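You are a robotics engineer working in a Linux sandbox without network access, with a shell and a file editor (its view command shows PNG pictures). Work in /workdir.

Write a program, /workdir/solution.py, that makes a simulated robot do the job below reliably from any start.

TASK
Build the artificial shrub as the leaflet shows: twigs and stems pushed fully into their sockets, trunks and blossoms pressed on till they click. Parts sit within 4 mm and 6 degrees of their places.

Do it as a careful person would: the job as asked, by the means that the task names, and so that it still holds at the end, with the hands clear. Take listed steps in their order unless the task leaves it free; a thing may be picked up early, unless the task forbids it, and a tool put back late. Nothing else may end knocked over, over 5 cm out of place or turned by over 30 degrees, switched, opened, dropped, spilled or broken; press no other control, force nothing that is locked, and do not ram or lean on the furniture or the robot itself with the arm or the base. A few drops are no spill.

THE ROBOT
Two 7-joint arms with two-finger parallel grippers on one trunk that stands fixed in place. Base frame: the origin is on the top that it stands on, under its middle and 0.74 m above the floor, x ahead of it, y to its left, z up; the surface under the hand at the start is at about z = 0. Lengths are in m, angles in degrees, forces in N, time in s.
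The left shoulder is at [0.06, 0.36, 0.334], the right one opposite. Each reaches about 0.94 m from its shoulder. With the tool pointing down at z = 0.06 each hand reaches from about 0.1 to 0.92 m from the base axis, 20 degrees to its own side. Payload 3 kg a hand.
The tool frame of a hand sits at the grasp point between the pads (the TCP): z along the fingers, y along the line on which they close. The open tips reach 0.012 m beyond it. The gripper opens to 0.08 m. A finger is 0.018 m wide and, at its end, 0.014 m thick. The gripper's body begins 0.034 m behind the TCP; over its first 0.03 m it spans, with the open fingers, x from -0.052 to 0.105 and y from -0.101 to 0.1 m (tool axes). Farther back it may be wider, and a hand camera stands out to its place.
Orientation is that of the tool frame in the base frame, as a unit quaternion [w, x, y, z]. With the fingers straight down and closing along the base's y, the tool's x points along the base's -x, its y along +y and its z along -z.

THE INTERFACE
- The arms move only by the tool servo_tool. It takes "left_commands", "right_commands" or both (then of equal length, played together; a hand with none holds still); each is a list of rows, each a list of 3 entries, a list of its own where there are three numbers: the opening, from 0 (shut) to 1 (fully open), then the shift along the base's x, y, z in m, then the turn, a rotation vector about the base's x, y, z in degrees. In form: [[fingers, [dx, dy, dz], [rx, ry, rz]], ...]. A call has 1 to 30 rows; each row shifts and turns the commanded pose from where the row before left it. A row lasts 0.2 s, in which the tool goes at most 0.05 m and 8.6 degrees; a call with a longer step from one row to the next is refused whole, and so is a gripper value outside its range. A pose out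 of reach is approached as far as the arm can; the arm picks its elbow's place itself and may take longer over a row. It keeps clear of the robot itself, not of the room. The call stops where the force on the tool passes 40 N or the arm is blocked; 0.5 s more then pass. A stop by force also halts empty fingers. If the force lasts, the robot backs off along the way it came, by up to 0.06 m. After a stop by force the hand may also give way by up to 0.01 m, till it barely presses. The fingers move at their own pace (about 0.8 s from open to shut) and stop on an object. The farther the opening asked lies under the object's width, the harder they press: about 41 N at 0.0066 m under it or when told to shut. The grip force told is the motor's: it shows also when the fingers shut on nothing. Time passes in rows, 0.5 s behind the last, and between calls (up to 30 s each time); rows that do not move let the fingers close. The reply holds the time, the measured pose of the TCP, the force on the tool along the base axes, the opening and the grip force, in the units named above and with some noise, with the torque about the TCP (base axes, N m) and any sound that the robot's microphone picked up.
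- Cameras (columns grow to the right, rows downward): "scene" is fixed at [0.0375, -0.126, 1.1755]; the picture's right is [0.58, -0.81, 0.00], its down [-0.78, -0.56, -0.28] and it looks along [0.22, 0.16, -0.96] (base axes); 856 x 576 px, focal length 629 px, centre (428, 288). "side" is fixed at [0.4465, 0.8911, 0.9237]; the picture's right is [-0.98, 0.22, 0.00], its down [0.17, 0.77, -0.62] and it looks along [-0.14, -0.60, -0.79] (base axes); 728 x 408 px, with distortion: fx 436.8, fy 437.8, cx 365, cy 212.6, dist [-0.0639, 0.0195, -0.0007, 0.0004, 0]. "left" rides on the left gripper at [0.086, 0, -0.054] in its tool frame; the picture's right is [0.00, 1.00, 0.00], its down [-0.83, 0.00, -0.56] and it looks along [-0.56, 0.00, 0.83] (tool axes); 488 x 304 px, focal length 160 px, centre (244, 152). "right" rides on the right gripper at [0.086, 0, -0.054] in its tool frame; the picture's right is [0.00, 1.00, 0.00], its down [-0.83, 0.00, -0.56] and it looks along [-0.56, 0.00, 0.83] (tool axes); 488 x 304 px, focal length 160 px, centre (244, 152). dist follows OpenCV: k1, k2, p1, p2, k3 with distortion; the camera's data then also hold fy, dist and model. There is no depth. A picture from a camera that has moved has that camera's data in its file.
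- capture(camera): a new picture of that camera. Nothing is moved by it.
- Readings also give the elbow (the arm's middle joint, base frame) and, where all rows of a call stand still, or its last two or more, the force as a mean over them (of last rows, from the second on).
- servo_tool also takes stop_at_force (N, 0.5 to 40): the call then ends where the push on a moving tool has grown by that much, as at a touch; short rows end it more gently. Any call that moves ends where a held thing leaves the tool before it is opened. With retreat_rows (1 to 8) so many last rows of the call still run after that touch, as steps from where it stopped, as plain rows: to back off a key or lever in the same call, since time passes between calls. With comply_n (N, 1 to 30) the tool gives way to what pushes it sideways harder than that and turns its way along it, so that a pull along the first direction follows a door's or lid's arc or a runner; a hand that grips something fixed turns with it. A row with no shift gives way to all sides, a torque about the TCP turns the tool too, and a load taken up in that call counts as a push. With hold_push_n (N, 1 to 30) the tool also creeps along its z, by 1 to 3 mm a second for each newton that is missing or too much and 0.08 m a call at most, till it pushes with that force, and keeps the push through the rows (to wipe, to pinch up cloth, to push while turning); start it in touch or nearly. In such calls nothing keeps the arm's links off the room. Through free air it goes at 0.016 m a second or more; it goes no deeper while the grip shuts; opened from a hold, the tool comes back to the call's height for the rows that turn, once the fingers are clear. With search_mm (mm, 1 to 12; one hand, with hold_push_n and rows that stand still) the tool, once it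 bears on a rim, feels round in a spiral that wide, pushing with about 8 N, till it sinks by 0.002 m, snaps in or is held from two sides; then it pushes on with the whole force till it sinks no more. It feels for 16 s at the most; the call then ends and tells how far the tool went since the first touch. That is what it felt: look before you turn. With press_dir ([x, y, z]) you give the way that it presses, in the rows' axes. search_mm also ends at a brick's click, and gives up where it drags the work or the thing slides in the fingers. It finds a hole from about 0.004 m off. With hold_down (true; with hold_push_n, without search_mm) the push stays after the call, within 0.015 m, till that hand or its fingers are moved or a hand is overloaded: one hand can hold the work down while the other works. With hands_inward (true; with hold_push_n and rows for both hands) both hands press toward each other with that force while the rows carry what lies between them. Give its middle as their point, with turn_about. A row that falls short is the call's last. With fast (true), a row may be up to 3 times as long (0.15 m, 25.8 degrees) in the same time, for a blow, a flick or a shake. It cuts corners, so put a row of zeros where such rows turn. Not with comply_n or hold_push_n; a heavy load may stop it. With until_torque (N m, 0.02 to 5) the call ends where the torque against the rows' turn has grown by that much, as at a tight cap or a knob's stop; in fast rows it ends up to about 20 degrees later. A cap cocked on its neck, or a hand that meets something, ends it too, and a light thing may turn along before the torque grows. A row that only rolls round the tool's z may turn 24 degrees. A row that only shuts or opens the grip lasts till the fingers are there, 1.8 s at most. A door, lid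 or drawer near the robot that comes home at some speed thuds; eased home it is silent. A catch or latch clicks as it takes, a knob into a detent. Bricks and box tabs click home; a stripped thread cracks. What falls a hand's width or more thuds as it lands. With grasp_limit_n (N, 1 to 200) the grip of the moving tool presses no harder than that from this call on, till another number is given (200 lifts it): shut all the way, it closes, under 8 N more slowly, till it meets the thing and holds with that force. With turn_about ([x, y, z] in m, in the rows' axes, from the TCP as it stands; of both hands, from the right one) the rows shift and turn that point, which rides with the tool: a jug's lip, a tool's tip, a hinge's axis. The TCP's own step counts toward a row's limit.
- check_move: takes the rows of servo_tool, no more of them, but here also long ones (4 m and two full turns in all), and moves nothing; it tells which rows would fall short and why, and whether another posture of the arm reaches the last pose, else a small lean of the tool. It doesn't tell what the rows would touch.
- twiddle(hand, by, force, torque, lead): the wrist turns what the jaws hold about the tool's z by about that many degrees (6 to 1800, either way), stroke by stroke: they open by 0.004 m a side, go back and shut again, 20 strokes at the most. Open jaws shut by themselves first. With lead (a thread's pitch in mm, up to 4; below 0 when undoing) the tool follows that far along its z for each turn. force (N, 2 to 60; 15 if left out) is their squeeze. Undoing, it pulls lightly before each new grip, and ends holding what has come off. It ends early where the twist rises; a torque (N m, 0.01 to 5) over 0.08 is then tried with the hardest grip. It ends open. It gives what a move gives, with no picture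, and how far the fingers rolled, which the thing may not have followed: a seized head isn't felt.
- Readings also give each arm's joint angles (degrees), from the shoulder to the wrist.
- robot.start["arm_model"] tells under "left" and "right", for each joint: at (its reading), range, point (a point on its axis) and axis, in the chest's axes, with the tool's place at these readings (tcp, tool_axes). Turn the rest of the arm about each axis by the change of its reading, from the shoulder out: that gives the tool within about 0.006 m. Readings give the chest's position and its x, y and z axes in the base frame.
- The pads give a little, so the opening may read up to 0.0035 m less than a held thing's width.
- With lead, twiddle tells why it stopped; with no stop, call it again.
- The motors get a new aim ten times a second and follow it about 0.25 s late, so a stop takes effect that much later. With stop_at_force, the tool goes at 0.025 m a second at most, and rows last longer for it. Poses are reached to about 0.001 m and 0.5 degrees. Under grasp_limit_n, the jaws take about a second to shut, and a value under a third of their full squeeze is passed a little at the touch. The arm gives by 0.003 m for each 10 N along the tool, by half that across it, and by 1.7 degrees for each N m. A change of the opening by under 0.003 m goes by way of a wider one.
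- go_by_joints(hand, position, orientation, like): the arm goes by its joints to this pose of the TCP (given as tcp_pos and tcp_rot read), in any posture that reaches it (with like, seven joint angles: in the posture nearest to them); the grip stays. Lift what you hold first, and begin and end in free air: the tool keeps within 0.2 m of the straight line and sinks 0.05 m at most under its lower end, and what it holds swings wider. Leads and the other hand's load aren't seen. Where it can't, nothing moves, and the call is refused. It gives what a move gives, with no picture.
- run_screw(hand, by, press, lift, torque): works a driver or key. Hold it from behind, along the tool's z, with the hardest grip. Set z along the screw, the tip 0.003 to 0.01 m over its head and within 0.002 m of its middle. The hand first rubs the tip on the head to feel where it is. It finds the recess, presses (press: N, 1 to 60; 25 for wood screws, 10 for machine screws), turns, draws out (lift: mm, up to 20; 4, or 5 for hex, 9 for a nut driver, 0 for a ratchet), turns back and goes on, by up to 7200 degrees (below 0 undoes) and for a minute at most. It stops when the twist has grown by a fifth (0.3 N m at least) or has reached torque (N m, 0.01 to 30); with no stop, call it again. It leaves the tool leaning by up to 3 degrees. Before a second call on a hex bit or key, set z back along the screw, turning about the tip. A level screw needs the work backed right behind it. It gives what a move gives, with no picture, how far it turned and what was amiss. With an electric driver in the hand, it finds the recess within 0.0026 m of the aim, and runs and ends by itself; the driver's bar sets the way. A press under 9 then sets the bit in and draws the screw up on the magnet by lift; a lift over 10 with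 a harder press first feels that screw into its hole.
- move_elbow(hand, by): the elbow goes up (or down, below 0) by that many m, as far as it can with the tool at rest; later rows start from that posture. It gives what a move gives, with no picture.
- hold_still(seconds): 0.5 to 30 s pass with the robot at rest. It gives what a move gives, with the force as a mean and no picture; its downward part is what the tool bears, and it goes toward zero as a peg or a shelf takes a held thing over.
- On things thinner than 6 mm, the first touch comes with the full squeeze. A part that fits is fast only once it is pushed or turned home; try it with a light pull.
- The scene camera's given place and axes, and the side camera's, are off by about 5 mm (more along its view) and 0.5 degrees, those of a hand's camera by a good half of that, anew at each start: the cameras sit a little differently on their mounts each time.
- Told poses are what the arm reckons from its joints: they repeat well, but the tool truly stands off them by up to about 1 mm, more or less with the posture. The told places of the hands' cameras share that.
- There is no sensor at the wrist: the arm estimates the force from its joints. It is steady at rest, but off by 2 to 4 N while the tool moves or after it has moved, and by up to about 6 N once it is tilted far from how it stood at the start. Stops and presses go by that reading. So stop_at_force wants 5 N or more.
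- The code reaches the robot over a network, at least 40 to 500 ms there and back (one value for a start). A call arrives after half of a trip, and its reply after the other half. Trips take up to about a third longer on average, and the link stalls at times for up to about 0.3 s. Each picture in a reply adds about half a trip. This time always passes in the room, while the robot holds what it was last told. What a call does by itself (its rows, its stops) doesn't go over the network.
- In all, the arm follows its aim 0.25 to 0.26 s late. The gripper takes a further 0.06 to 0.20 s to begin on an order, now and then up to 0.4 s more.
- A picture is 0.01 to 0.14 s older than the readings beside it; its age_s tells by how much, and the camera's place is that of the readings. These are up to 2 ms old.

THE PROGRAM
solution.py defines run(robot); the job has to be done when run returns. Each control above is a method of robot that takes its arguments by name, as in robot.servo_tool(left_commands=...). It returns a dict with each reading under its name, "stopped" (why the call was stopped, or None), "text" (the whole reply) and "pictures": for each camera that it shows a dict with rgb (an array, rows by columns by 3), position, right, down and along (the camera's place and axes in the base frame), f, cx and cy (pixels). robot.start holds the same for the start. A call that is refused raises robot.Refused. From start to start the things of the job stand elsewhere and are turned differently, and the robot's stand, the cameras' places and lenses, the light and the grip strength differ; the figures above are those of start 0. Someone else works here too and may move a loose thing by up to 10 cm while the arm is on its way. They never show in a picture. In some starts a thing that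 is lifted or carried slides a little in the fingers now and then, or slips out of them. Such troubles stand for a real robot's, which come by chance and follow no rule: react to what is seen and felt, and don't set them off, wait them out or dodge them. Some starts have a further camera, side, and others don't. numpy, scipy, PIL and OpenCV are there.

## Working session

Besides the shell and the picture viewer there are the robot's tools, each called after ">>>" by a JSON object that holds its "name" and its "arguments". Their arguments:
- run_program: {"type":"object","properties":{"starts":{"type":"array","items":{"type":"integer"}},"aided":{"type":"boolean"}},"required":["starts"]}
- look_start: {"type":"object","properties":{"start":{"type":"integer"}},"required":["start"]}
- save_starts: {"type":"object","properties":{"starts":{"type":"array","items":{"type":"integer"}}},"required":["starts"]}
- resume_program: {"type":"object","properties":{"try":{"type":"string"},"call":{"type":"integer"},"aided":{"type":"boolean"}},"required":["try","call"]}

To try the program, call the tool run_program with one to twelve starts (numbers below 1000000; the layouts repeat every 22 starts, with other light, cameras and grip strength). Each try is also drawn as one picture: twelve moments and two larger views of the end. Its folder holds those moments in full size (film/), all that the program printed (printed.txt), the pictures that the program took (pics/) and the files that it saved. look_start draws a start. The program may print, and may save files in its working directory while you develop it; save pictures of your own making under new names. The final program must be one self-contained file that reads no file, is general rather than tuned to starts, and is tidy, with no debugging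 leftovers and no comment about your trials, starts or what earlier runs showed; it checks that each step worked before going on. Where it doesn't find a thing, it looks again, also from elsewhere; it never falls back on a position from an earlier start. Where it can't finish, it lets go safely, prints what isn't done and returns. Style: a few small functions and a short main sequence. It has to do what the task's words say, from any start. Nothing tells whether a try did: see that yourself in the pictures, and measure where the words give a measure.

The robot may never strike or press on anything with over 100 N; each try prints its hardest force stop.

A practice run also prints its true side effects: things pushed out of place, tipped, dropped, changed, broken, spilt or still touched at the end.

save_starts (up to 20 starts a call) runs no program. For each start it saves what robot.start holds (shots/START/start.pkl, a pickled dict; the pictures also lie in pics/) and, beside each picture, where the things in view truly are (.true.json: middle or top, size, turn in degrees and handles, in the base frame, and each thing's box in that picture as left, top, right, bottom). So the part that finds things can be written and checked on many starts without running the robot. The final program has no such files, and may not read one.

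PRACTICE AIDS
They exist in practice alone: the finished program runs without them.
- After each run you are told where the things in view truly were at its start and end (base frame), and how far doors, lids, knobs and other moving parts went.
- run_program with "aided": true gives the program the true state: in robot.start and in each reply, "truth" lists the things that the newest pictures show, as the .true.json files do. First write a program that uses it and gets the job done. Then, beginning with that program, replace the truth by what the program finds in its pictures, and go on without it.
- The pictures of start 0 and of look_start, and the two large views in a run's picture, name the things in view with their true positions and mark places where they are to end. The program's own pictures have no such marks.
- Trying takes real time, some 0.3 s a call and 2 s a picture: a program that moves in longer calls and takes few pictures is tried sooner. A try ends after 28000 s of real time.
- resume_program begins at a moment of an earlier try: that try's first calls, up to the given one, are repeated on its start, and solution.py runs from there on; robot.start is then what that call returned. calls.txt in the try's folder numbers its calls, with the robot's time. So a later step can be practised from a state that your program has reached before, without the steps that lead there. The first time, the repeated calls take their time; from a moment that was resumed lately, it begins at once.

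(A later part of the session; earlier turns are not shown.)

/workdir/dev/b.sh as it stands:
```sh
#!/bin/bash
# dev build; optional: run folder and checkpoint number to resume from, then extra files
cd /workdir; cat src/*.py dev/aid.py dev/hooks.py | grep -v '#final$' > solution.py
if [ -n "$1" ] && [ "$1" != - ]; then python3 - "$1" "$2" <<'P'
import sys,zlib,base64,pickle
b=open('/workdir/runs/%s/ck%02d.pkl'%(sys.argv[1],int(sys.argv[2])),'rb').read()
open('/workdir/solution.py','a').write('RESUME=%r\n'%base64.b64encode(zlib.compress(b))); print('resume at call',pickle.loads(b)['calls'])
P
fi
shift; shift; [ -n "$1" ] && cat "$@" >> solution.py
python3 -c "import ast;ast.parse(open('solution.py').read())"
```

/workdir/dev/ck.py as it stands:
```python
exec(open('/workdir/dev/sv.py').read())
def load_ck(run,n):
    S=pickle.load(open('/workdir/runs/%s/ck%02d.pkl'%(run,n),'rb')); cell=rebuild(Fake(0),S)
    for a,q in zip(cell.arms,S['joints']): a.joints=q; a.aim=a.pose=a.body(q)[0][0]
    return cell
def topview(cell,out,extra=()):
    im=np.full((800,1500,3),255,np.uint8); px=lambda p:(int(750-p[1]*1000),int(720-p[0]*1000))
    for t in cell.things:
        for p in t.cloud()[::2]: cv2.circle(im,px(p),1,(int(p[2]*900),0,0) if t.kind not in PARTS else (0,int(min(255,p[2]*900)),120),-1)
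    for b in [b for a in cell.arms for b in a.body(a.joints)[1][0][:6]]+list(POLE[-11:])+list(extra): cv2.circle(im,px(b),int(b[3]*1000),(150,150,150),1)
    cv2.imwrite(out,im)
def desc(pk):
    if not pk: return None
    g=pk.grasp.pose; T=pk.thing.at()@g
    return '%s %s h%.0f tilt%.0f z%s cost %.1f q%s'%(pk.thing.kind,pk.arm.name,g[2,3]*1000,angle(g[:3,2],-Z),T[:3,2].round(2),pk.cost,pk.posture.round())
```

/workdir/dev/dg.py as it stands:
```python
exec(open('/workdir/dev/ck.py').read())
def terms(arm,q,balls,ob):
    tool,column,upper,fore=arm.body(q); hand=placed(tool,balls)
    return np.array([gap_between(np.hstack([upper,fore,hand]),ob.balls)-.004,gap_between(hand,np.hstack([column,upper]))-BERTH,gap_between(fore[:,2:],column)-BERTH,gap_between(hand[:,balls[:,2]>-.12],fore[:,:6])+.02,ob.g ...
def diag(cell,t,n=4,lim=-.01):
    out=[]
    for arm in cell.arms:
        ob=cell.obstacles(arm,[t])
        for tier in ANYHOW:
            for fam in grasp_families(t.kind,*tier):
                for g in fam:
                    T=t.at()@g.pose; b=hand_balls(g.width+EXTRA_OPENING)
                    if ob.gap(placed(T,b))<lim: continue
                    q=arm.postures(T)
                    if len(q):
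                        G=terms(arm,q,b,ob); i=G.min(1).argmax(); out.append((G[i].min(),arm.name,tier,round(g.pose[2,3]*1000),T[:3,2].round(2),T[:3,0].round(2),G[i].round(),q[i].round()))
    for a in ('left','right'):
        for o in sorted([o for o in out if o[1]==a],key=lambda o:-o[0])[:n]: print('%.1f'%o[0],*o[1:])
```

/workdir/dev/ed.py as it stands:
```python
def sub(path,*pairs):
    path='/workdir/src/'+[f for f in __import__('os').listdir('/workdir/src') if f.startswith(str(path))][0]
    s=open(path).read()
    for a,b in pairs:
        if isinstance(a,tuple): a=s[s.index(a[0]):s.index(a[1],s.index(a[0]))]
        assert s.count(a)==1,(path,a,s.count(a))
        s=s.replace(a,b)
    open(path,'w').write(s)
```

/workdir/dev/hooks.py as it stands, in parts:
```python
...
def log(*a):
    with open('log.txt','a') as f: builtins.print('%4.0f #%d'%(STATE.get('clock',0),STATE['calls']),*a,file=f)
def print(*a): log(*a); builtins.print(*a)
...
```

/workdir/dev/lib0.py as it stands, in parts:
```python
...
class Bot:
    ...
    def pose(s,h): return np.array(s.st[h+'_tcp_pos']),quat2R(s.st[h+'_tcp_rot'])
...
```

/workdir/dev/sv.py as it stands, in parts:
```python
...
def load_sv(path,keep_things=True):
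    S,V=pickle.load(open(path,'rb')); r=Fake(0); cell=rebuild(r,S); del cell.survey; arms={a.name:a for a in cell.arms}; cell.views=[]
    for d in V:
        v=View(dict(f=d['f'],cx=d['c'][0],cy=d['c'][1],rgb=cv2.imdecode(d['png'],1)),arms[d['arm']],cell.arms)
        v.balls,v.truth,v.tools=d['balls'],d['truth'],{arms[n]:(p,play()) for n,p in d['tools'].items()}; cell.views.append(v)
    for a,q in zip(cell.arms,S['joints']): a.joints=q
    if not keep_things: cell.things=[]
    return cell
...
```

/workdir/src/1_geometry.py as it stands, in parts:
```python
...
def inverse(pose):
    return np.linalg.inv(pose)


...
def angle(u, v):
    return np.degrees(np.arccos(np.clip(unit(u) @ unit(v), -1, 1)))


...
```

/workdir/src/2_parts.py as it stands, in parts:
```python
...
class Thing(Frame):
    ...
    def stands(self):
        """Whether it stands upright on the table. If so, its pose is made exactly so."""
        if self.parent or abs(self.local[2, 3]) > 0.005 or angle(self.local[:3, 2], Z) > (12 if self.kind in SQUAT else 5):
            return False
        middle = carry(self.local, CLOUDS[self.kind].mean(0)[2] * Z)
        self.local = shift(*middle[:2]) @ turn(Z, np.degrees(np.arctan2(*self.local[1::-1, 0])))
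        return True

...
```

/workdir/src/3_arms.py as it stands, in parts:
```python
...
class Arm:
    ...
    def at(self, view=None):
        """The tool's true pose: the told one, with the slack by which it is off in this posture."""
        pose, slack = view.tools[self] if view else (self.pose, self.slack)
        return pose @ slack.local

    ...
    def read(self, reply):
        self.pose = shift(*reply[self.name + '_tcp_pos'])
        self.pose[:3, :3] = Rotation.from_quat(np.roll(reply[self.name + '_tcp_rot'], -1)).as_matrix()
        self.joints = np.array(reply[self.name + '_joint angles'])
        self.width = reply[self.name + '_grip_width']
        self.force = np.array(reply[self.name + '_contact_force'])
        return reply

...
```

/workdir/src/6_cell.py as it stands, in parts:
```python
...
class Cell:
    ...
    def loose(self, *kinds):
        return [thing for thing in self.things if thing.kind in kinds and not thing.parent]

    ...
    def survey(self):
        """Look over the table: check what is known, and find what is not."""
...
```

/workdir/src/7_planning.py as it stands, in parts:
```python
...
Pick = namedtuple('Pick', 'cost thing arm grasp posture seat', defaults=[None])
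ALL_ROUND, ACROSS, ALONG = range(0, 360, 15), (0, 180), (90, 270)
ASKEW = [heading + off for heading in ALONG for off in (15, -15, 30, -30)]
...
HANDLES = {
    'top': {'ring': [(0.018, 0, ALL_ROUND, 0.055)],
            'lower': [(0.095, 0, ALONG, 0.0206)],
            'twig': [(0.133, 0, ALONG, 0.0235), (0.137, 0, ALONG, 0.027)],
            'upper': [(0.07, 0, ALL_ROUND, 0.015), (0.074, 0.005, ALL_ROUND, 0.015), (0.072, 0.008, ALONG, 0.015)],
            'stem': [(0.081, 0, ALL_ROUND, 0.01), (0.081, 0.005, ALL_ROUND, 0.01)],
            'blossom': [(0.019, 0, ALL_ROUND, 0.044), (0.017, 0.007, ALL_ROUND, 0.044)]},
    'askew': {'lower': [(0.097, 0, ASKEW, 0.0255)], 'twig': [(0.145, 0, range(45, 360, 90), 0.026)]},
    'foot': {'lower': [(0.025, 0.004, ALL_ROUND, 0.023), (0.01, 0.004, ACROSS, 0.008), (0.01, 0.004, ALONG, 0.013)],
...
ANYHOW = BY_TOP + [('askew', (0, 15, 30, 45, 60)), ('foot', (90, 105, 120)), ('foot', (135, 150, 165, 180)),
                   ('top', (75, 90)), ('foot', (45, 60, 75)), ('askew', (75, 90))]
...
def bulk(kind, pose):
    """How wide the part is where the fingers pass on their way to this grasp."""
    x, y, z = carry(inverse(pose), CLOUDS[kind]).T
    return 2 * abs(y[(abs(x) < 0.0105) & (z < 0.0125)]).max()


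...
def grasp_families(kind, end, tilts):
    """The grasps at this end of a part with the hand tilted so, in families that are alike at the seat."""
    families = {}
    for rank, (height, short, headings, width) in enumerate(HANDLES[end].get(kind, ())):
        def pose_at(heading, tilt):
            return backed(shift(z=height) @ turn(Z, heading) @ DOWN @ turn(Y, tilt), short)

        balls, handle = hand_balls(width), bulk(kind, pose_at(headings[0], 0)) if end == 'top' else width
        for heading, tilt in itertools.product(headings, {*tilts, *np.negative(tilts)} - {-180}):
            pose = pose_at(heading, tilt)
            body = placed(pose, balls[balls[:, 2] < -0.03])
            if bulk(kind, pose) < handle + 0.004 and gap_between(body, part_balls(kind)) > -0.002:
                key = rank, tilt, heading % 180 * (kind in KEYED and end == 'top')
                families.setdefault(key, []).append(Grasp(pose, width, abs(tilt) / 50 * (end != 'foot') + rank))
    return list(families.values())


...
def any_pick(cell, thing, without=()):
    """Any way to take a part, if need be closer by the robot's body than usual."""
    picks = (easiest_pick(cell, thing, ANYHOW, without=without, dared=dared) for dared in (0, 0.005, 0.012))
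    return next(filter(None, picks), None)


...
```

>>> {"name": "run_program", "arguments": {"starts": [1,2,4,5], "aided": true}}

```text
start 1: the program ran to its end; ended at 521 s after 318 calls; force stops 0; side effects: none; picture: runs/043_start1/film.png
truly, at the start (base frame, m): green moss ring middle [0.411, -0.361, 0.008], turned -75.0 degrees; leafy twig middle [0.51, 0.523, 0.076], turned 26.0 degrees; leafy twig middle [0.214, 0.491, 0.076], turned -180.0 degrees; leafy twig middle [0.41, 0.397, 0.076], turned -13.0 degrees; leafy twig middle [0.369, 0.233, 0.086], turned -44.0 degrees; flower stem middle [0.251, -0.184, 0.045], turned 26.0 degrees; flower stem middle [0.247, -0.024, 0.045], turned -174.0 degrees; flower stem middle [0.403, -0.184, 0.045], turned -176.0 degrees; long lower trunk middle [0.155, 0.214, 0.053], turned -130.0 degrees; short upper trunk middle [0.149, 0.075, 0.04], turned 23.0 degrees; pink camellia blossom middle [0.155, -0.216, 0.015], turned -131.0 degrees; pink camellia blossom middle [0.456, 0.061, 0.015], turned 101.0 degrees; pink camellia blossom middle [0.31, -0.294, 0.015], turned 2.0 degrees; leaflet middle [0.613, -0.264, 0.133], turned -89.0 degrees; stem block middle [0.36, -0.112, 0.013], turned -82.0 degrees; twig block middle [0.368, 0.371, 0.013], turned -89.0 degrees
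truly, at the end (base frame, m): green moss ring middle [0.411, -0.361, 0.008], turned -75.0 degrees; leafy twig middle [0.466, -0.041, 0.023], turned 36.0 degrees; leafy twig middle [0.455, -0.279, 0.023], turned 66.0 degrees; leafy twig middle [0.512, 0.222, 0.076], turned -60.0 degrees; leafy twig middle [0.57, 0.1, 0.076], turned -121.0 degrees; flower stem middle [0.251, -0.184, 0.045], turned 26.0 degrees; flower stem middle [0.247, -0.024, 0.045], turned -174.0 degrees; flower stem middle [0.403, -0.184, 0.045], turned -176.0 degrees; long lower trunk middle [0.155, 0.214, 0.053], turned -130.0 degrees; short upper trunk middle [0.149, 0.075, 0.04], turned 23.0 degrees; pink camellia blossom middle [0.155, -0.216, 0.015], turned -131.0 degrees; pink camellia blossom middle [0.456, 0.061, 0.015], turned 101.0 degrees; pink camellia blossom middle [0.31, -0.294, 0.015], turned 2.0 degrees; weighted white planter middle [0.32, 0.1, 0.04], turned -90.0 degrees; stem block middle [0.36, -0.112, 0.013], turned -82.0 degrees; twig block middle [0.368, 0.371, 0.013], turned -89.0 degrees

start 2: the program ran to its end; ended at 503 s after 310 calls; force stops 0; side effects: none; picture: runs/043_start2/film.png
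truly, at the start (base frame, m): green moss ring middle [0.399, -0.625, 0.008], turned 55.0 degrees; leafy twig middle [0.49, 0.353, 0.076], turned 171.0 degrees; leafy twig middle [0.505, 0.184, 0.076], turned -153.0 degrees; leafy twig middle [0.36, 0.063, 0.086], turned -45.0 degrees; leafy twig middle [0.469, -0.101, 0.076], turned 96.0 degrees; flower stem middle [0.442, -0.505, 0.045], turned -177.0 degrees; flower stem middle [0.146, -0.214, 0.045], turned 34.0 degrees; flower stem middle [0.203, -0.399, 0.045], turned -44.0 degrees; long lower trunk middle [0.12, 0.163, 0.053], turned -130.0 degrees; short upper trunk middle [0.152, -0.119, 0.04], turned -33.0 degrees; pink camellia blossom middle [0.157, -0.027, 0.015], turned -27.0 degrees; pink camellia blossom middle [0.449, -0.408, 0.015], turned 6.0 degrees; pink camellia blossom middle [0.222, -0.579, 0.015], turned 19.0 degrees; stem block middle [0.36, -0.39, 0.013], turned -90.0 degrees; weighted white planter middle [0.32, -0.15, 0.04], turned -90.0 degrees; leaflet middle [0.599, -0.435, 0.133], turned -89.0 degrees
truly, at the end (base frame, m): green moss ring middle [0.399, -0.625, 0.008], turned 55.0 degrees; leafy twig middle [0.512, 0.12, 0.076], turned -121.0 degrees; leafy twig middle [0.176, -0.076, 0.029], turned -115.0 degrees; leafy twig middle [0.508, -0.028, 0.076], turned -60.0 degrees; leafy twig middle [0.211, -0.144, 0.023], turned -36.0 degrees; flower stem middle [0.442, -0.505, 0.045], turned -177.0 degrees; flower stem middle [0.11, -0.236, 0.017], turned -42.0 degrees; flower stem middle [0.203, -0.399, 0.045], turned -44.0 degrees; long lower trunk middle [0.12, 0.163, 0.053], turned -130.0 degrees; short upper trunk middle [0.152, -0.119, 0.04], turned -33.0 degrees; pink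 camellia blossom middle [0.157, -0.027, 0.015], turned -27.0 degrees; pink camellia blossom middle [0.449, -0.408, 0.015], turned 6.0 degrees; pink camellia blossom middle [0.222, -0.581, 0.015], turned 19.0 degrees; twig block middle [0.36, 0.109, 0.013], turned -90.0 degrees; trunk block middle [0.24, 0.08, 0.015], turned -90.0 degrees; weighted white planter middle [0.32, -0.15, 0.04], turned -90.0 degrees

start 4: the program ran to its end; ended at 395 s after 263 calls; force stops 0; side effects: none; picture: runs/043_start4/film.png
truly, at the start (base frame, m): green moss ring middle [0.271, -0.426, 0.008], turned -88.0 degrees; leafy twig middle [0.432, 0.435, 0.076], turned 174.0 degrees; leafy twig middle [0.169, 0.009, 0.076], turned 123.0 degrees; leafy twig middle [0.392, 0.241, 0.076], turned 163.0 degrees; leafy twig middle [0.485, -0.039, 0.076], turned -132.0 degrees; flower stem middle [0.242, -0.298, 0.045], turned 21.0 degrees; flower stem middle [0.451, -0.206, 0.045], turned -173.0 degrees; flower stem middle [0.376, -0.53, 0.045], turned 64.0 degrees; long lower trunk middle [0.098, 0.194, 0.053], turned -162.0 degrees; short upper trunk middle [0.269, 0.342, 0.04], turned -130.0 degrees; pink camellia blossom middle [0.162, -0.165, 0.015], turned -21.0 degrees; pink camellia blossom middle [0.188, -0.451, 0.015], turned 169.0 degrees; pink camellia blossom middle [0.454, -0.378, 0.015], turned -106.0 degrees; leaflet middle [0.618, -0.39, 0.133], turned -89.0 degrees; leaflet middle [0.896, 0.3, 0.133], turned 90.0 degrees; stem block middle [0.36, -0.29, 0.013], turned -90.0 degrees
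truly, at the end (base frame, m): green moss ring middle [0.271, -0.426, 0.008], turned -88.0 degrees; leafy twig middle [0.491, 0.101, 0.023], turned -58.0 degrees; leafy twig middle [0.541, 0.249, 0.076], turned 150.0 degrees; leafy twig middle [0.292, -0.285, 0.023], turned 18.0 degrees; leafy twig middle [0.499, -0.131, 0.023], turned -109.0 degrees; flower stem middle [0.242, -0.298, 0.045], turned 21.0 degrees; flower stem middle [0.451, -0.206, 0.045], turned -173.0 degrees; flower stem middle [0.376, -0.53, 0.045], turned 64.0 degrees; long lower trunk middle [0.098, 0.194, 0.053], turned -162.0 degrees; short upper trunk middle [0.269, 0.342, 0.04], turned -130.0 degrees; pink camellia blossom middle [0.162, -0.165, 0.015], turned -21.0 degrees; pink camellia blossom middle [0.188, -0.451, 0.015], turned 169.0 degrees; pink camellia blossom middle [0.454, -0.378, 0.015], turned -106.0 degrees; leaflet middle [0.618, -0.39, 0.133], turned -89.0 degrees; stem block middle [0.36, -0.29, 0.013], turned -90.0 degrees; weighted white planter middle [0.32, -0.05, 0.04], turned -90.0 degrees

start 5: the program ran to its end; ended at 489 s after 297 calls; force stops 0; side effects: none; picture: runs/043_start5/film.png
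truly, at the start (base frame, m): green moss ring middle [0.277, -0.307, 0.008], turned -89.0 degrees; leafy twig middle [0.415, 0.569, 0.076], turned 68.0 degrees; leafy twig middle [0.369, 0.363, 0.086], turned -46.0 degrees; leafy twig middle [0.475, 0.238, 0.076], turned -164.0 degrees; leafy twig middle [0.257, 0.505, 0.076], turned -69.0 degrees; flower stem middle [0.491, 0.012, 0.045], turned 15.0 degrees; flower stem middle [0.131, -0.13, 0.045], turned 177.0 degrees; flower stem middle [0.394, -0.31, 0.045], turned -150.0 degrees; long lower trunk middle [0.176, 0.23, 0.053], turned -152.0 degrees; short upper trunk middle [0.142, 0.046, 0.04], turned -143.0 degrees; pink camellia blossom middle [0.166, -0.252, 0.015], turned -59.0 degrees; pink camellia blossom middle [0.246, -0.067, 0.015], turned 114.0 degrees; pink camellia blossom middle [0.449, -0.13, 0.015], turned 89.0 degrees; leaflet middle [0.622, -0.275, 0.133], turned -89.0 degrees; stem block middle [0.364, -0.181, 0.013], turned -90.0 degrees
truly, at the end (base frame, m): green moss ring middle [0.277, -0.307, 0.008], turned -89.0 degrees; leafy twig middle [0.326, -0.093, 0.043], turned 139.0 degrees; leafy twig middle [0.369, 0.363, 0.086], turned -46.0 degrees; leafy twig middle [0.306, 0.276, 0.028], turned 167.0 degrees; leafy twig middle [0.51, 0.169, 0.076], turned 31.0 degrees; flower stem middle [0.491, 0.012, 0.045], turned 15.0 degrees; flower stem middle [0.131, -0.13, 0.045], turned 177.0 degrees; flower stem middle [0.394, -0.31, 0.045], turned -150.0 degrees; long lower trunk middle [0.176, 0.23, 0.053], turned -152.0 degrees; short upper trunk middle [0.142, 0.046, 0.04], turned -143.0 degrees; pink camellia blossom middle [0.166, -0.252, 0.015], turned -59.0 degrees; pink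 camellia blossom middle [0.246, -0.067, 0.015], turned 114.0 degrees; pink camellia blossom middle [0.449, -0.13, 0.015], turned 89.0 degrees; twig block middle [0.368, 0.317, 0.013], turned -91.0 degrees; weighted white planter middle [0.32, 0.05, 0.04], turned -90.0 degrees; trunk block middle [0.236, 0.3, 0.015], turned -84.0 degrees
```

```bash
cd /workdir; for s in 1 2 4 5; do echo == $s; grep 'RESULT\|in hand\|PICK\|held twig\|DROP\|SURVEY\|width' runs/043_start$s/log.txt | cut -c1-150; done
```

```text
== 1
  55 #41 SURVEY 1 16 views
  55 #41 PICK twig [0.511 0.525 0.   ] left tilt 0 h 145 cost -0.2 None
 100 #51   width 0.0227 F [-0.5  0.9  1. ]
 102 #54   in hand [ 0.6 -0.  -0.7  0.2 -0.1 -0.1]
 102 #54        held twig err [-0.3 -0.2  1.7] tilt 0/0 | 
 113 #60 RESULT [('askew', (0,))] tilt 0 0.0227 stands True
 113 #60 PICK twig [0.41  0.399 0.   ] left tilt -30 h 145 cost 0.2 None
 127 #69   width 0.0227 F [ 0.7  0.2 -0.1]
 130 #72   in hand [ 1.4  0.1 -0.9 -0.  -0.5 -0.6]
 130 #72        held twig err [0.9 0.3 1.7] tilt 0/0 | 
 141 #78 RESULT [('askew', (30,))] tilt -30 0.0227 stands True
 141 #78 PICK twig [0.51  0.372 0.   ] left tilt -45 h 145 cost 0.6 None
 152 #86   width 0.023 F [ 0.4  1.5 -1.2]
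 155 #89   in hand [ 1.1 -0.6 -0.7 -0.1 -0.2 -0.2]
 155 #89        held twig err [-0.4 -0.3  1.6] tilt 0/0 | 
 164 #95 RESULT [('askew', (45,))] tilt -45 0.023 stands True
 164 #95 PICK twig [0.509 0.219 0.   ] left tilt -60 h 145 cost 1.3 None
 180 #106   width 0.0223 F [ 0.3  1.1 -1.1]
 183 #109   in hand [ 1.2  0.6 -0.2  2.2  0.1 -1.7]
 183 #109        held twig err [ 1.7 -0.3  2.1] tilt 0/2 | 
 194 #116 RESULT [('askew', (60,))] tilt -60 0.0223 stands True
 194 #116 PICK twig [0.214 0.493 0.   ] left tilt -75 h 145 cost 1.4 None
 206 #124   width 0.0227 F [ 1.2  2.  -0.1]
 209 #127   in hand [ 0.5 -0.5 -0.6  0.2  0.1 -0.3]
 209 #127        held twig err [0.9 0.4 1.4] tilt 0/0 | 
 225 #136 RESULT [('askew', (75,))] tilt -75 0.0227 stands True
 225 #136 PICK twig [0.505 0.221 0.   ] left tilt -30 h 137 cost 1.3 None
 238 #145   width 0.0277 F [0.8 1.7 2.5]
 240 #148   in hand [ 0.6 -0.5 -0.6 -0.2 -0.2 -0.1]
 240 #148        held twig err [-0.3  0.3  1.9] tilt 0/0 | 
 250 #154 RESULT [('top', (30,))] tilt -30 0.0274 stands True
 250 #154 PICK twig [0.51  0.221 0.   ] right tilt -45 h 137 cost 1.8 None
 273 #166   width 0.0281 F [2.7 0.1 1. ]
 276 #169   in hand [ 1.   0.3 -1.  -0.   0.3  0.2]
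 276 #169        held twig err [ 0.1 -0.1  1.8] tilt 1/0 | 
 285 #175 RESULT [('top', (45,))] tilt -45 0.0281 stands True
 285 #175 PICK twig [0.509 0.371 0.   ] left tilt 0 h 133 cost -0.1 None
 306 #187   width 0.0238 F [-1.   1.2  0.3]
 308 #190   in hand [ 0.3 -0.3 -0.7 -0.2 -0.   0.1]
 308 #190        held twig err [-0.7  0.3  1.5] tilt 0/0 | 
 320 #195 DROP
 325 #198 PICK twig [0.509 0.22  0.   ] right tilt 0 h 133 cost -0.2 None
 347 #209   width 0.0241 F [ 0.8 -0.4  1.4]
 350 #212   in hand [ 0.6  0.1 -0.6  0.1 -0.2  0.1]
 350 #212        held twig err [-0.3  0.5  0.9] tilt 0/0 | 
 357 #216 DROP
 362 #219 PICK twig [0.569 0.101 0.   ] right tilt 0 h 133 cost -0.3 None
 371 #226   width 0.0234 F [ 0.8  1.4 -0.2]
 374 #229   in hand [ 0.3  0.1 -0.4 -0.1 -0.2  0.1]
 374 #229        held twig err [-0.1 -0.6  1.4] tilt 0/0 | 
 380 #231 DROP
 442 #274 SURVEY 2 16 views
 442 #274 PICK twig [0.441 0.467 0.004] right tilt -75 h 145 cost 1.6 None
 467 #283   width 0.0234 F [-1.3  0.1  2.1]
 470 #286   in hand [ 0.3 -0.8  0.4  0.1 -0.2 -0.7]
 470 #286        held twig err [ 0.9 -2.   0.6] tilt 75/75 | 
 486 #295 RESULT [('askew', (75, 90)), ('askew', (0, 15, 30, 45, 60))] tilt -75 0.0234 stands True
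 486 #295 PICK twig [0.369 0.234 0.01 ] right tilt -75 h 145 cost 1.2 None
 496 #303   width 0.023 F [-0.9  0.4 -0.2]
 499 #306   in hand [-0.3 -0.9 -0.  -0.4  0.  -0.2]
 499 #306        held twig err [-0.3 -0.7  1.8] tilt 0/0 | 
 521 #318 RESULT [('askew', (75, 90)), ('askew', (0, 15, 30, 45, 60))] tilt -75 0.023 stands True
 521 #318 RESULT none [('askew', (75, 90)), ('askew', (0, 15, 30, 45, 60))]
 521 #318 RESULT none [('askew', (75, 90)), ('askew', (0, 15, 30, 45, 60))]
== 2
  59 #45 SURVEY 1 16 views
  59 #45 PICK twig [0.506 0.184 0.   ] right tilt 0 h 145 cost -0.3 None
  97 #52   width 0.0232 F [-0.7  0.2  0.2]
  99 #55   in hand [ 0.2 -0.4 -0.4 -0.4 -0.   0.1]
  99 #55        held twig err [ 1.  -0.7  0.8] tilt 0/0 | 
 108 #61 RESULT [('askew', (0,))] tilt 0 0.0232 stands True
 108 #61 PICK twig [0.491 0.354 0.   ] left tilt -30 h 145 cost 0.3 None
 126 #72   width 0.0229 F [ 0.4  1.1 -1.2]
 128 #75   in hand [ 0.9 -0.  -0.6  0.7 -0.4 -0.3]
 128 #75        held twig err [1.1 0.7 1.7] tilt 0/0 | 
 139 #81 RESULT [('askew', (30,))] tilt -30 0.0229 stands True
 139 #81 PICK twig [0.51 0.06 0.  ] left tilt -45 h 145 cost 0.6 None
 148 #89   width 0.0229 F [ 1.1  0.9 -3.7]
 150 #92   in hand [ 0.7 -0.1 -0.8  0.2  0.   0. ]
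 150 #92        held twig err [0.5 0.7 1.4] tilt 0/0 | 
 159 #98 RESULT [('askew', (45,))] tilt -45 0.0226 stands True
 159 #98 PICK twig [0.511 0.06  0.   ] left tilt -60 h 145 cost 0.9 None
 168 #106   width 0.0226 F [ 0.  -2.  -4.7]
 170 #109   in hand [ 0.3 -0.1 -0.4  0.2 -0.4 -0.3]
 170 #109        held twig err [ 0.7 -0.   1.4] tilt 0/0 | 
 179 #115 RESULT [('askew', (60,))] tilt -60 0.0226 stands True
 179 #115 RESULT none [('askew', (75,))]
 179 #115 PICK twig [ 0.47  -0.101  0.   ] right tilt -30 h 137 cost 1.3 None
 197 #126   width 0.027 F [0.1 1.9 0.8]
 200 #129   in hand [ 0.8 -0.2 -0.4 -0.  -0.2  0. ]
 200 #129        held twig err [ 1.4 -0.8  1.7] tilt 0/0 | 
 208 #135 RESULT [('top', (30,))] tilt -30 0.027 stands True
 208 #135 PICK twig [0.511 0.209 0.   ] left tilt -45 h 137 cost 1.6 None
 224 #146   width 0.0245 F [ 1.4  0.6 -3. ]
 226 #149   in hand [-0.1  0.4 -4.4 -2.3  1.8  1.7]
 226 #149        held twig err [1.1 1.2 1. ] tilt 2/2 | 
 235 #155 RESULT [('top', (45,))] tilt -45 0.0245 stands True
 235 #155 PICK twig [ 0.54 -0.09  0.  ] left tilt 0 h 133 cost -0.3 None
 246 #164   width 0.0236 F [-0.2 -1.  -1.8]
 249 #167   in hand [ 0.2  0.1 -0.1  0.1 -0.1  0.1]
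 249 #167        held twig err [ 0.4  0.3 -0.2] tilt 0/0 | 
 253 #169 DROP
 257 #172 PICK twig [0.51 0.21 0.  ] right tilt 0 h 133 cost -0.2 None
 279 #184   width 0.0232 F [-0.2  0.3  0.7]
 282 #187   in hand [ 0.6 -0.2 -1.3 -0.1 -0.1  0.1]
 282 #187        held twig err [1.4 0.3 1.3] tilt 0/0 | 
 292 #192 DROP
 296 #195 PICK twig [0.511 0.062 0.   ] left tilt 0 h 133 cost -0.3 None
 315 #206   width 0.0236 F [ 0.5 -0.6 -1.2]
 318 #209   in hand [ 0.3  0.1 -0.6 -0.1 -0.1  0.1]
 318 #209        held twig err [ 1.1 -0.2  1.2] tilt 0/0 | 
 327 #214 DROP
 398 #264 SURVEY 2 16 views
 398 #264 RESULT none [('askew', (75, 90)), ('askew', (0, 15, 30, 45, 60))]
 398 #264 RESULT none [('askew', (75, 90)), ('askew', (0, 15, 30, 45, 60))]
 398 #264 PICK twig [0.361 0.063 0.01 ] right tilt -75 h 145 cost 1.4 None
 439 #272   width 0.0232 F [0.8 0.5 0.7]
 442 #275   in hand [-0.3 -0.4  0.1 -0.4  0.1  0.1]
 442 #275        held twig err [ 2.  -0.8  1.4] tilt 0/0 | 
 452 #282 RESULT [('askew', (75, 90)), ('askew', (0, 15, 30, 45, 60))] tilt -75 0.0232 stands True
 452 #282 PICK twig [ 0.187 -0.53   0.003] right tilt 75 h 145 cost 2.9 None
 470 #293   width 0.0232 F [-0.7  1.6 -0.2]
 473 #296   in hand [ 0.1 -0.2 -0.3 -0.2 -0.2 -0.5]
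 473 #296        held twig err [ 0.3 -1.   1.4] tilt 75/75 | 
 502 #308 RESULT [('askew', (75, 90)), ('askew', (0, 15, 30, 45, 60))] tilt 75 0.0232 stands True
== 4
  50 #38 SURVEY 1 16 views
  50 #38 PICK twig [0.433 0.436 0.   ] left tilt 0 h 145 cost -0.1 None
  94 #48   width 0.0224 F [ 0.7 -0.8 -0.2]
  97 #51   in hand [ 0.1 -0.5 -0.3  0.  -0.3 -0.2]
  97 #51        held twig err [ 0.2 -0.6  1.4] tilt 0/0 | 
 107 #57 RESULT [('askew', (0,))] tilt 0 0.0224 stands True
 107 #57 PICK twig [0.169 0.009 0.   ] left tilt -30 h 145 cost 0.3 None
 117 #65   width 0.0231 F [ 2.6 -1.4  0.2]
 119 #68   in hand [ 0.9 -0.7 -0.5 -0.3 -0.4 -0. ]
 119 #68        held twig err [0.3 0.4 1.6] tilt 0/0 | 
 132 #76 RESULT [('askew', (30,))] tilt -30 0.0231 stands True
 132 #76 PICK twig [0.511 0.1   0.   ] left tilt -45 h 145 cost 0.6 None
 143 #84   width 0.0231 F [ 1.4 -0.5  1.2]
 145 #87   in hand [ 0.7 -0.6 -0.6 -0.1  0.  -0.1]
 145 #87        held twig err [0.2 0.9 1.7] tilt 0/0 | 
 155 #93 RESULT [('askew', (45,))] tilt -45 0.0231 stands True
 155 #93 PICK twig [0.392 0.242 0.   ] left tilt -60 h 145 cost 0.9 None
 165 #101   width 0.0231 F [-1.9 -2.7 -0.7]
 168 #104   in hand [ 0.7 -0.4 -0.3 -0.2 -0.2 -0.1]
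 168 #104        held twig err [-0.1 -0.2  1.8] tilt 0/0 | 
 179 #111 RESULT [('askew', (60,))] tilt -60 0.0231 stands True
 179 #111 PICK twig [ 0.486 -0.039  0.   ] left tilt -75 h 145 cost 1.2 None
 197 #122   width 0.0231 F [0.8 0.1 2.6]
 200 #125   in hand [ 0.2 -0.5  0.1 -0.2 -0.3  0. ]
 200 #125        held twig err [-0.5  0.4  0.5] tilt 1/0 | 
 210 #132 RESULT [('askew', (75,))] tilt -75 0.0231 stands True
 210 #132 PICK twig [0.48 0.4  0.  ] left tilt -30 h 137 cost 1.4 None
 224 #142   width 0.0267 F [0.5 0.1 0.6]
 226 #145   in hand [ 0.9 -0.3 -0.6 -0.  -0.2  0. ]
 226 #145        held twig err [ 0.6 -0.6  0.5] tilt 0/0 | 
 236 #151 RESULT [('top', (30,))] tilt -30 0.0267 stands True
 236 #151 PICK twig [ 0.572 -0.049  0.   ] right tilt -45 h 137 cost 1.7 None
 254 #162   width 0.0261 F [ 0.6 -0.1  1.3]
 257 #165   in hand [ 0.  -0.1 -1.8  0.2  0.2  0.7]
 257 #165        held twig err [ 0.4 -0.6  0.3] tilt 1/1 | 
 265 #171 RESULT [('top', (45,))] tilt -45 0.0261 stands True
 265 #171 PICK twig [0.51  0.099 0.   ] right tilt 0 h 133 cost -0.3 None
 276 #179   width 0.0238 F [-0.5  0.8  1.9]
 278 #182   in hand [ 0.2  0.1 -0.3  0.  -0.1 -0. ]
 278 #182        held twig err [-0.  -0.1  0.4] tilt 0/0 | 
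 284 #185 DROP
 289 #188 PICK twig [ 0.571 -0.048  0.   ] right tilt 0 h 133 cost -0.4 None
 296 #195   width 0.0234 F [0.  0.7 2.3]
 298 #198   in hand [ 0.4  0.1 -0.4 -0.1 -0.2 -0.1]
 298 #198        held twig err [-0.5  0.4  0.5] tilt 0/0 | 
 302 #200 DROP
 306 #203 PICK twig [0.48  0.401 0.   ] left tilt 0 h 133 cost -0.1 None
 322 #213   width 0.0234 F [ 0.9 -0.1  1.7]
 324 #216   in hand [ 0.3 -0.3 -0.8 -0.1  0.   0.2]
 324 #216        held twig err [ 0.6 -0.3  1.7] tilt 0/0 | 
 335 #221 DROP
 395 #263 SURVEY 2 16 views
 395 #263 RESULT none [('askew', (75, 90)), ('askew', (0, 15, 30, 45, 60))]
 395 #263 RESULT none [('askew', (0, 15, 30, 45, 60)), ('askew', (75, 90))]
 395 #263 RESULT none [('askew', (75, 90)), ('askew', (0, 15, 30, 45, 60))]
 395 #263 RESULT none [('askew', (0, 15, 30, 45, 60)), ('askew', (75, 90))]
== 5
  66 #46 SURVEY 1 16 views
  66 #46 PICK twig [0.475 0.239 0.   ] right tilt 0 h 145 cost -0.3 None
 106 #53   width 0.0234 F [-1.3 -0.7  0.6]
 109 #56   in hand [ 0.3  0.2 -0.6  0.  -0.  -0. ]
 109 #56        held twig err [-0.4  1.1  0.3] tilt 0/0 | 
 118 #62 RESULT [('askew', (0,))] tilt 0 0.0234 stands True
 118 #62 PICK twig [0.415 0.57  0.   ] left tilt -30 h 145 cost 0.2 None
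 136 #72   width 0.0234 F [0.  0.  1.3]
 139 #75   in hand [ 0.9  0.2 -0.5 -0.1 -0.3  0.2]
 139 #75        held twig err [ 0.8 -0.8  1.6] tilt 0/0 | 
 151 #81 RESULT [('askew', (30,))] tilt -30 0.0234 stands True
 151 #81 PICK twig [0.511 0.17  0.   ] left tilt -45 h 145 cost 0.5 None
 162 #89   width 0.0227 F [-0.2 -0.3  3.1]
 165 #92   in hand [ 1.5  0.1  0.1  0.5 -0.  -0. ]
 165 #92        held twig err [-0.4  0.1  1.3] tilt 0/0 | 
 175 #98 RESULT [('askew', (45,))] tilt -45 0.0227 stands True
 175 #98 PICK twig [0.511 0.168 0.   ] left tilt -60 h 145 cost 1.1 None
 184 #105   width 0.023 F [ 1.2 -0.5  2.3]
 186 #108   in hand [ 0.5 -0.  -0.5  0.5 -0.3 -0.3]
 186 #108        held twig err [-0.   0.3  1.6] tilt 0/0 | 
 198 #115 RESULT [('askew', (60,))] tilt -60 0.0227 stands True
 198 #115 PICK twig [0.257 0.506 0.   ] left tilt -75 h 145 cost 1.2 None
 211 #123   width 0.0234 F [ 0.3 -0.5  2.2]
 213 #126   in hand [-0.1  0.   0.4  0.4 -0.2 -0.2]
 213 #126        held twig err [-0.   1.7 -0.2] tilt 0/0 | 
 226 #133 RESULT [('askew', (75,))] tilt -75 0.0234 stands True
 226 #133 PICK twig [0.511 0.321 0.   ] left tilt -30 h 137 cost 1.4 None
 243 #143   width 0.0284 F [2.  2.6 1.2]
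 246 #146   in hand [ 1.   0.2 -0.4 -0.1 -0.2  0.3]
 246 #146        held twig err [ 0.9 -0.8  2.2] tilt 0/0 | 
 256 #152 RESULT [('top', (30,))] tilt -30 0.0281 stands True
 256 #152 PICK twig [0.511 0.469 0.   ] left tilt -45 h 137 cost 2.1 None
 268 #161   width 0.0284 F [1.3 1.  3.1]
 271 #164   in hand [ 0.7  0.1 -0.4  0.1 -0.1  0.1]
 271 #164        held twig err [0.3 0.3 1.1] tilt 0/0 | 
 282 #171 RESULT [('top', (45,))] tilt -45 0.0284 stands True
 282 #171 PICK twig [0.51 0.17 0.  ] left tilt 0 h 133 cost -0.3 None
 294 #179   width 0.0241 F [-1.1  1.7  2.8]
 296 #182   in hand [ 1.   0.2 -1.   0.3 -0.4 -0.8]
 296 #182        held twig err [-0.6  0.1  0.9] tilt 1/0 | 
 311 #188 DROP
 315 #191 PICK twig [0.511 0.32  0.   ] left tilt 0 h 133 cost -0.2 None
 325 #199   width 0.0238 F [1.2 1.1 1.5]
 328 #202   in hand [ 0.7  0.3 -0.8 -0.2 -0.3  0.2]
 328 #202        held twig err [ 0.3 -0.8  1.5] tilt 0/0 | 
 344 #209 DROP
 348 #212 PICK twig [0.511 0.471 0.   ] left tilt 0 h 133 cost -0.1 None
 359 #220   width 0.0238 F [1.  0.4 2.3]
 362 #223   in hand [ 0.4  0.2 -0.5  0.  -0.1  0.2]
 362 #223        held twig err [-0.8 -0.6  1.6] tilt 0/0 | 
 366 #225 DROP
 442 #274 SURVEY 2 16 views
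 442 #274 RESULT none [('askew', (75, 90)), ('askew', (0, 15, 30, 45, 60))]
 442 #274 PICK twig [0.455 0.334 0.004] left tilt 75 h 145 cost 1.3 None
 471 #284   width 0.0223 F [0.4 1.4 2.3]
 474 #287   in hand [-0.7  0.   0.2 -2.5  1.3 -2.5]
 474 #287        held twig err [0.1 0.1 1.5] tilt 77/77 | 
 488 #295 RESULT [('askew', (75, 90)), ('askew', (0, 15, 30, 45, 60))] tilt 75 0.0223 stands True
 488 #295 RESULT none [('askew', (0, 15, 30, 45, 60)), ('askew', (75, 90))]
 488 #295 RESULT none [('askew', (0, 15, 30, 45, 60)), ('askew', (75, 90))]
```

```bash
cd /workdir; export OMP_NUM_THREADS=1 OPENBLAS_NUM_THREADS=1; cat > /tmp/e.py <<'E'
exec(open('/workdir/dev/ed.py').read())
sub(7,("ALL_ROUND, ACROSS, ALONG = range(0, 360, 15), (0, 180), (90, 270)","ALL_ROUND, ACROSS, ALONG, DIAGONAL = range(0, 360, 15), (0, 180), (90, 270), range(45, 360, 90)"),
("(0.137, 0, ALONG, 0.027)]","(0.145, 0, DIAGONAL, 0.023)]"),
("(0.145, 0, range(45, 360, 90), 0.026)","(0.145, 0, DIAGONAL, 0.023)"),
("""            if bulk(kind, pose) < handle + 0.004 and gap""","""            foot_in_sight = end != 'top' or abs(inverse(pose)[0, 3]) < 0.1
            if foot_in_sight and bulk(kind, pose) < handle + 0.004 and gap"""))
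E
python3 /tmp/e.py; cat > dev/t19.py <<'E'
exec(open('/workdir/dev/dg.py').read())
for k in ('twig',):
  for end,tilts in ANYHOW:
    if end!='foot': print(k,end,[(round(f[0].pose[2,3]*1000),round(angle(f[0].pose[:3,2],-Z)),len(f)) for f in grasp_families(k,end,tilts)])
for s in (4,1,2,5):
    cell=load_sv('/workdir/runs/043_start%d/sv02.pkl'%s); cell.fly_over=lambda:0; cell.look_round=lambda *a:cell.views[:4]; cell.survey()
    for t in cell.loose('twig'):
        if not t.stands(): print(s,t.at()[:3,3].round(3),t.at()[:3,2].round(2),t.at()[2,:2].round(2),desc(any_pick(cell,t)))
E
python3 dev/t19.py
```

```text
twig top [(133, 0, 2), (133, 15, 2), (133, 15, 2), (145, 0, 4), (145, 15, 4), (145, 15, 4)]
twig top [(145, 30, 4), (145, 30, 4)]
twig top []
twig top []
twig askew [(145, 0, 4), (145, 30, 4), (145, 60, 4), (145, 45, 4), (145, 15, 4), (145, 15, 4), (145, 45, 4), (145, 60, 4), (145, 30, 4)]
twig top []
twig askew [(145, 75, 4), (145, 75, 4)]
4 [ 0.3   -0.357  0.003] [-0.1   0.96  0.26] [0.61 0.74] twig right h145 tilt30 z[ 0.12 -0.7  -0.71] cost 1.8 q[-16.  28.  67. 151. -56.  75.   9.]
4 [ 0.438 -0.093  0.003] [ 0.82 -0.51  0.26] [-0.62 -0.74] twig right h38 tilt90 z[ 0.17 -0.21 -0.96] cost 1.3 q[ 12.  20.  21. 138. -49.  31. -71.]
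4 [0.423 0.077 0.003] [0.91 0.32 0.26] [-0.62 -0.74] twig right h38 tilt90 z[ 0.27 -0.   -0.96] cost 1.1 q[ 22.  33.  28. 120. -59.  31.  77.]
1 [0.369 0.234 0.01 ] [ 0. -0.  1.] [-0.  0.] twig right h133 tilt0 z[-0.  0. -1.] cost -0.3 q[  44.   31.   22.   98.  -14.   54. -155.]
1 [0.441 0.467 0.004] [-0.02 -0.97  0.26] [-0.62  0.74] twig left h145 tilt60 z[ 0.08  0.26 -0.96] cost 1.5 q[-84.  79.  86. 154. -99.  91. -19.]
1 [ 0.385 -0.263  0.003] [ 0.94 -0.2   0.26] [-0.61  0.74] None
1 [0.437 0.026 0.003] [ 0.39 -0.88  0.26] [0.62 0.74] twig right h38 tilt90 z[ 0.03 -0.27 -0.96] cost 1.0 q[ 33.  29.  13. 120. -26.  46. -47.]
2 [0.361 0.063 0.01 ] [-0.  0.  1.] [-0. -0.] twig right h133 tilt0 z[ 0. -0. -1.] cost -0.3 q[ 57.   6.  -2. 133.   0.  41.   9.]
2 [ 0.157 -0.194  0.003] [0.71 0.65 0.26] [0.62 0.74] None
2 [ 0.187 -0.53   0.003] [-0.21 -0.94  0.26] [-0.62  0.74] twig right h145 tilt45 z[ 0.17  0.48 -0.86] cost 0.7 q[-62.  10. -18. 147.  22.  52.   1.]
2 [ 0.239 -0.109  0.003] [-0.83  0.45  0.33] [0.15 0.93] None
5 [0.369 0.363 0.01 ] [-0. -0.  1.] [0. 0.] twig right h133 tilt0 z[ 0.  0. -1.] cost -0.1 q[63. 56.  8. 52. -7. 72. 25.]
5 [0.455 0.334 0.004] [ 0.57 -0.78  0.26] [-0.62 -0.74] twig right h145 tilt15 z[-0.53  0.69 -0.5 ] cost 1.6 q[25. 63. 15. 70. 52. 66. 61.]
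5 [0.282 0.209 0.003] [0.31 0.89 0.33] [0.32 0.89] None
5 [ 0.275 -0.132  0.002] [0.67 0.51 0.54] [-0.32 -0.78] twig left h133 tilt0 z[-0.67 -0.51 -0.54] cost -0.2 q[  7.  35.  28. 119.  44.  62.  61.]
```

```bash
cd /workdir
cat > dev/x2.py <<'E'
_run=run
def run(robot):
    if int(1e4*robot.start['left_tcp_pos'][0])%2: HANDLES['top']['twig'].reverse(); log('diagonal first')
    _run(robot)
E
bash dev/b.sh - - dev/x2.py
```

```text
(no output)
```

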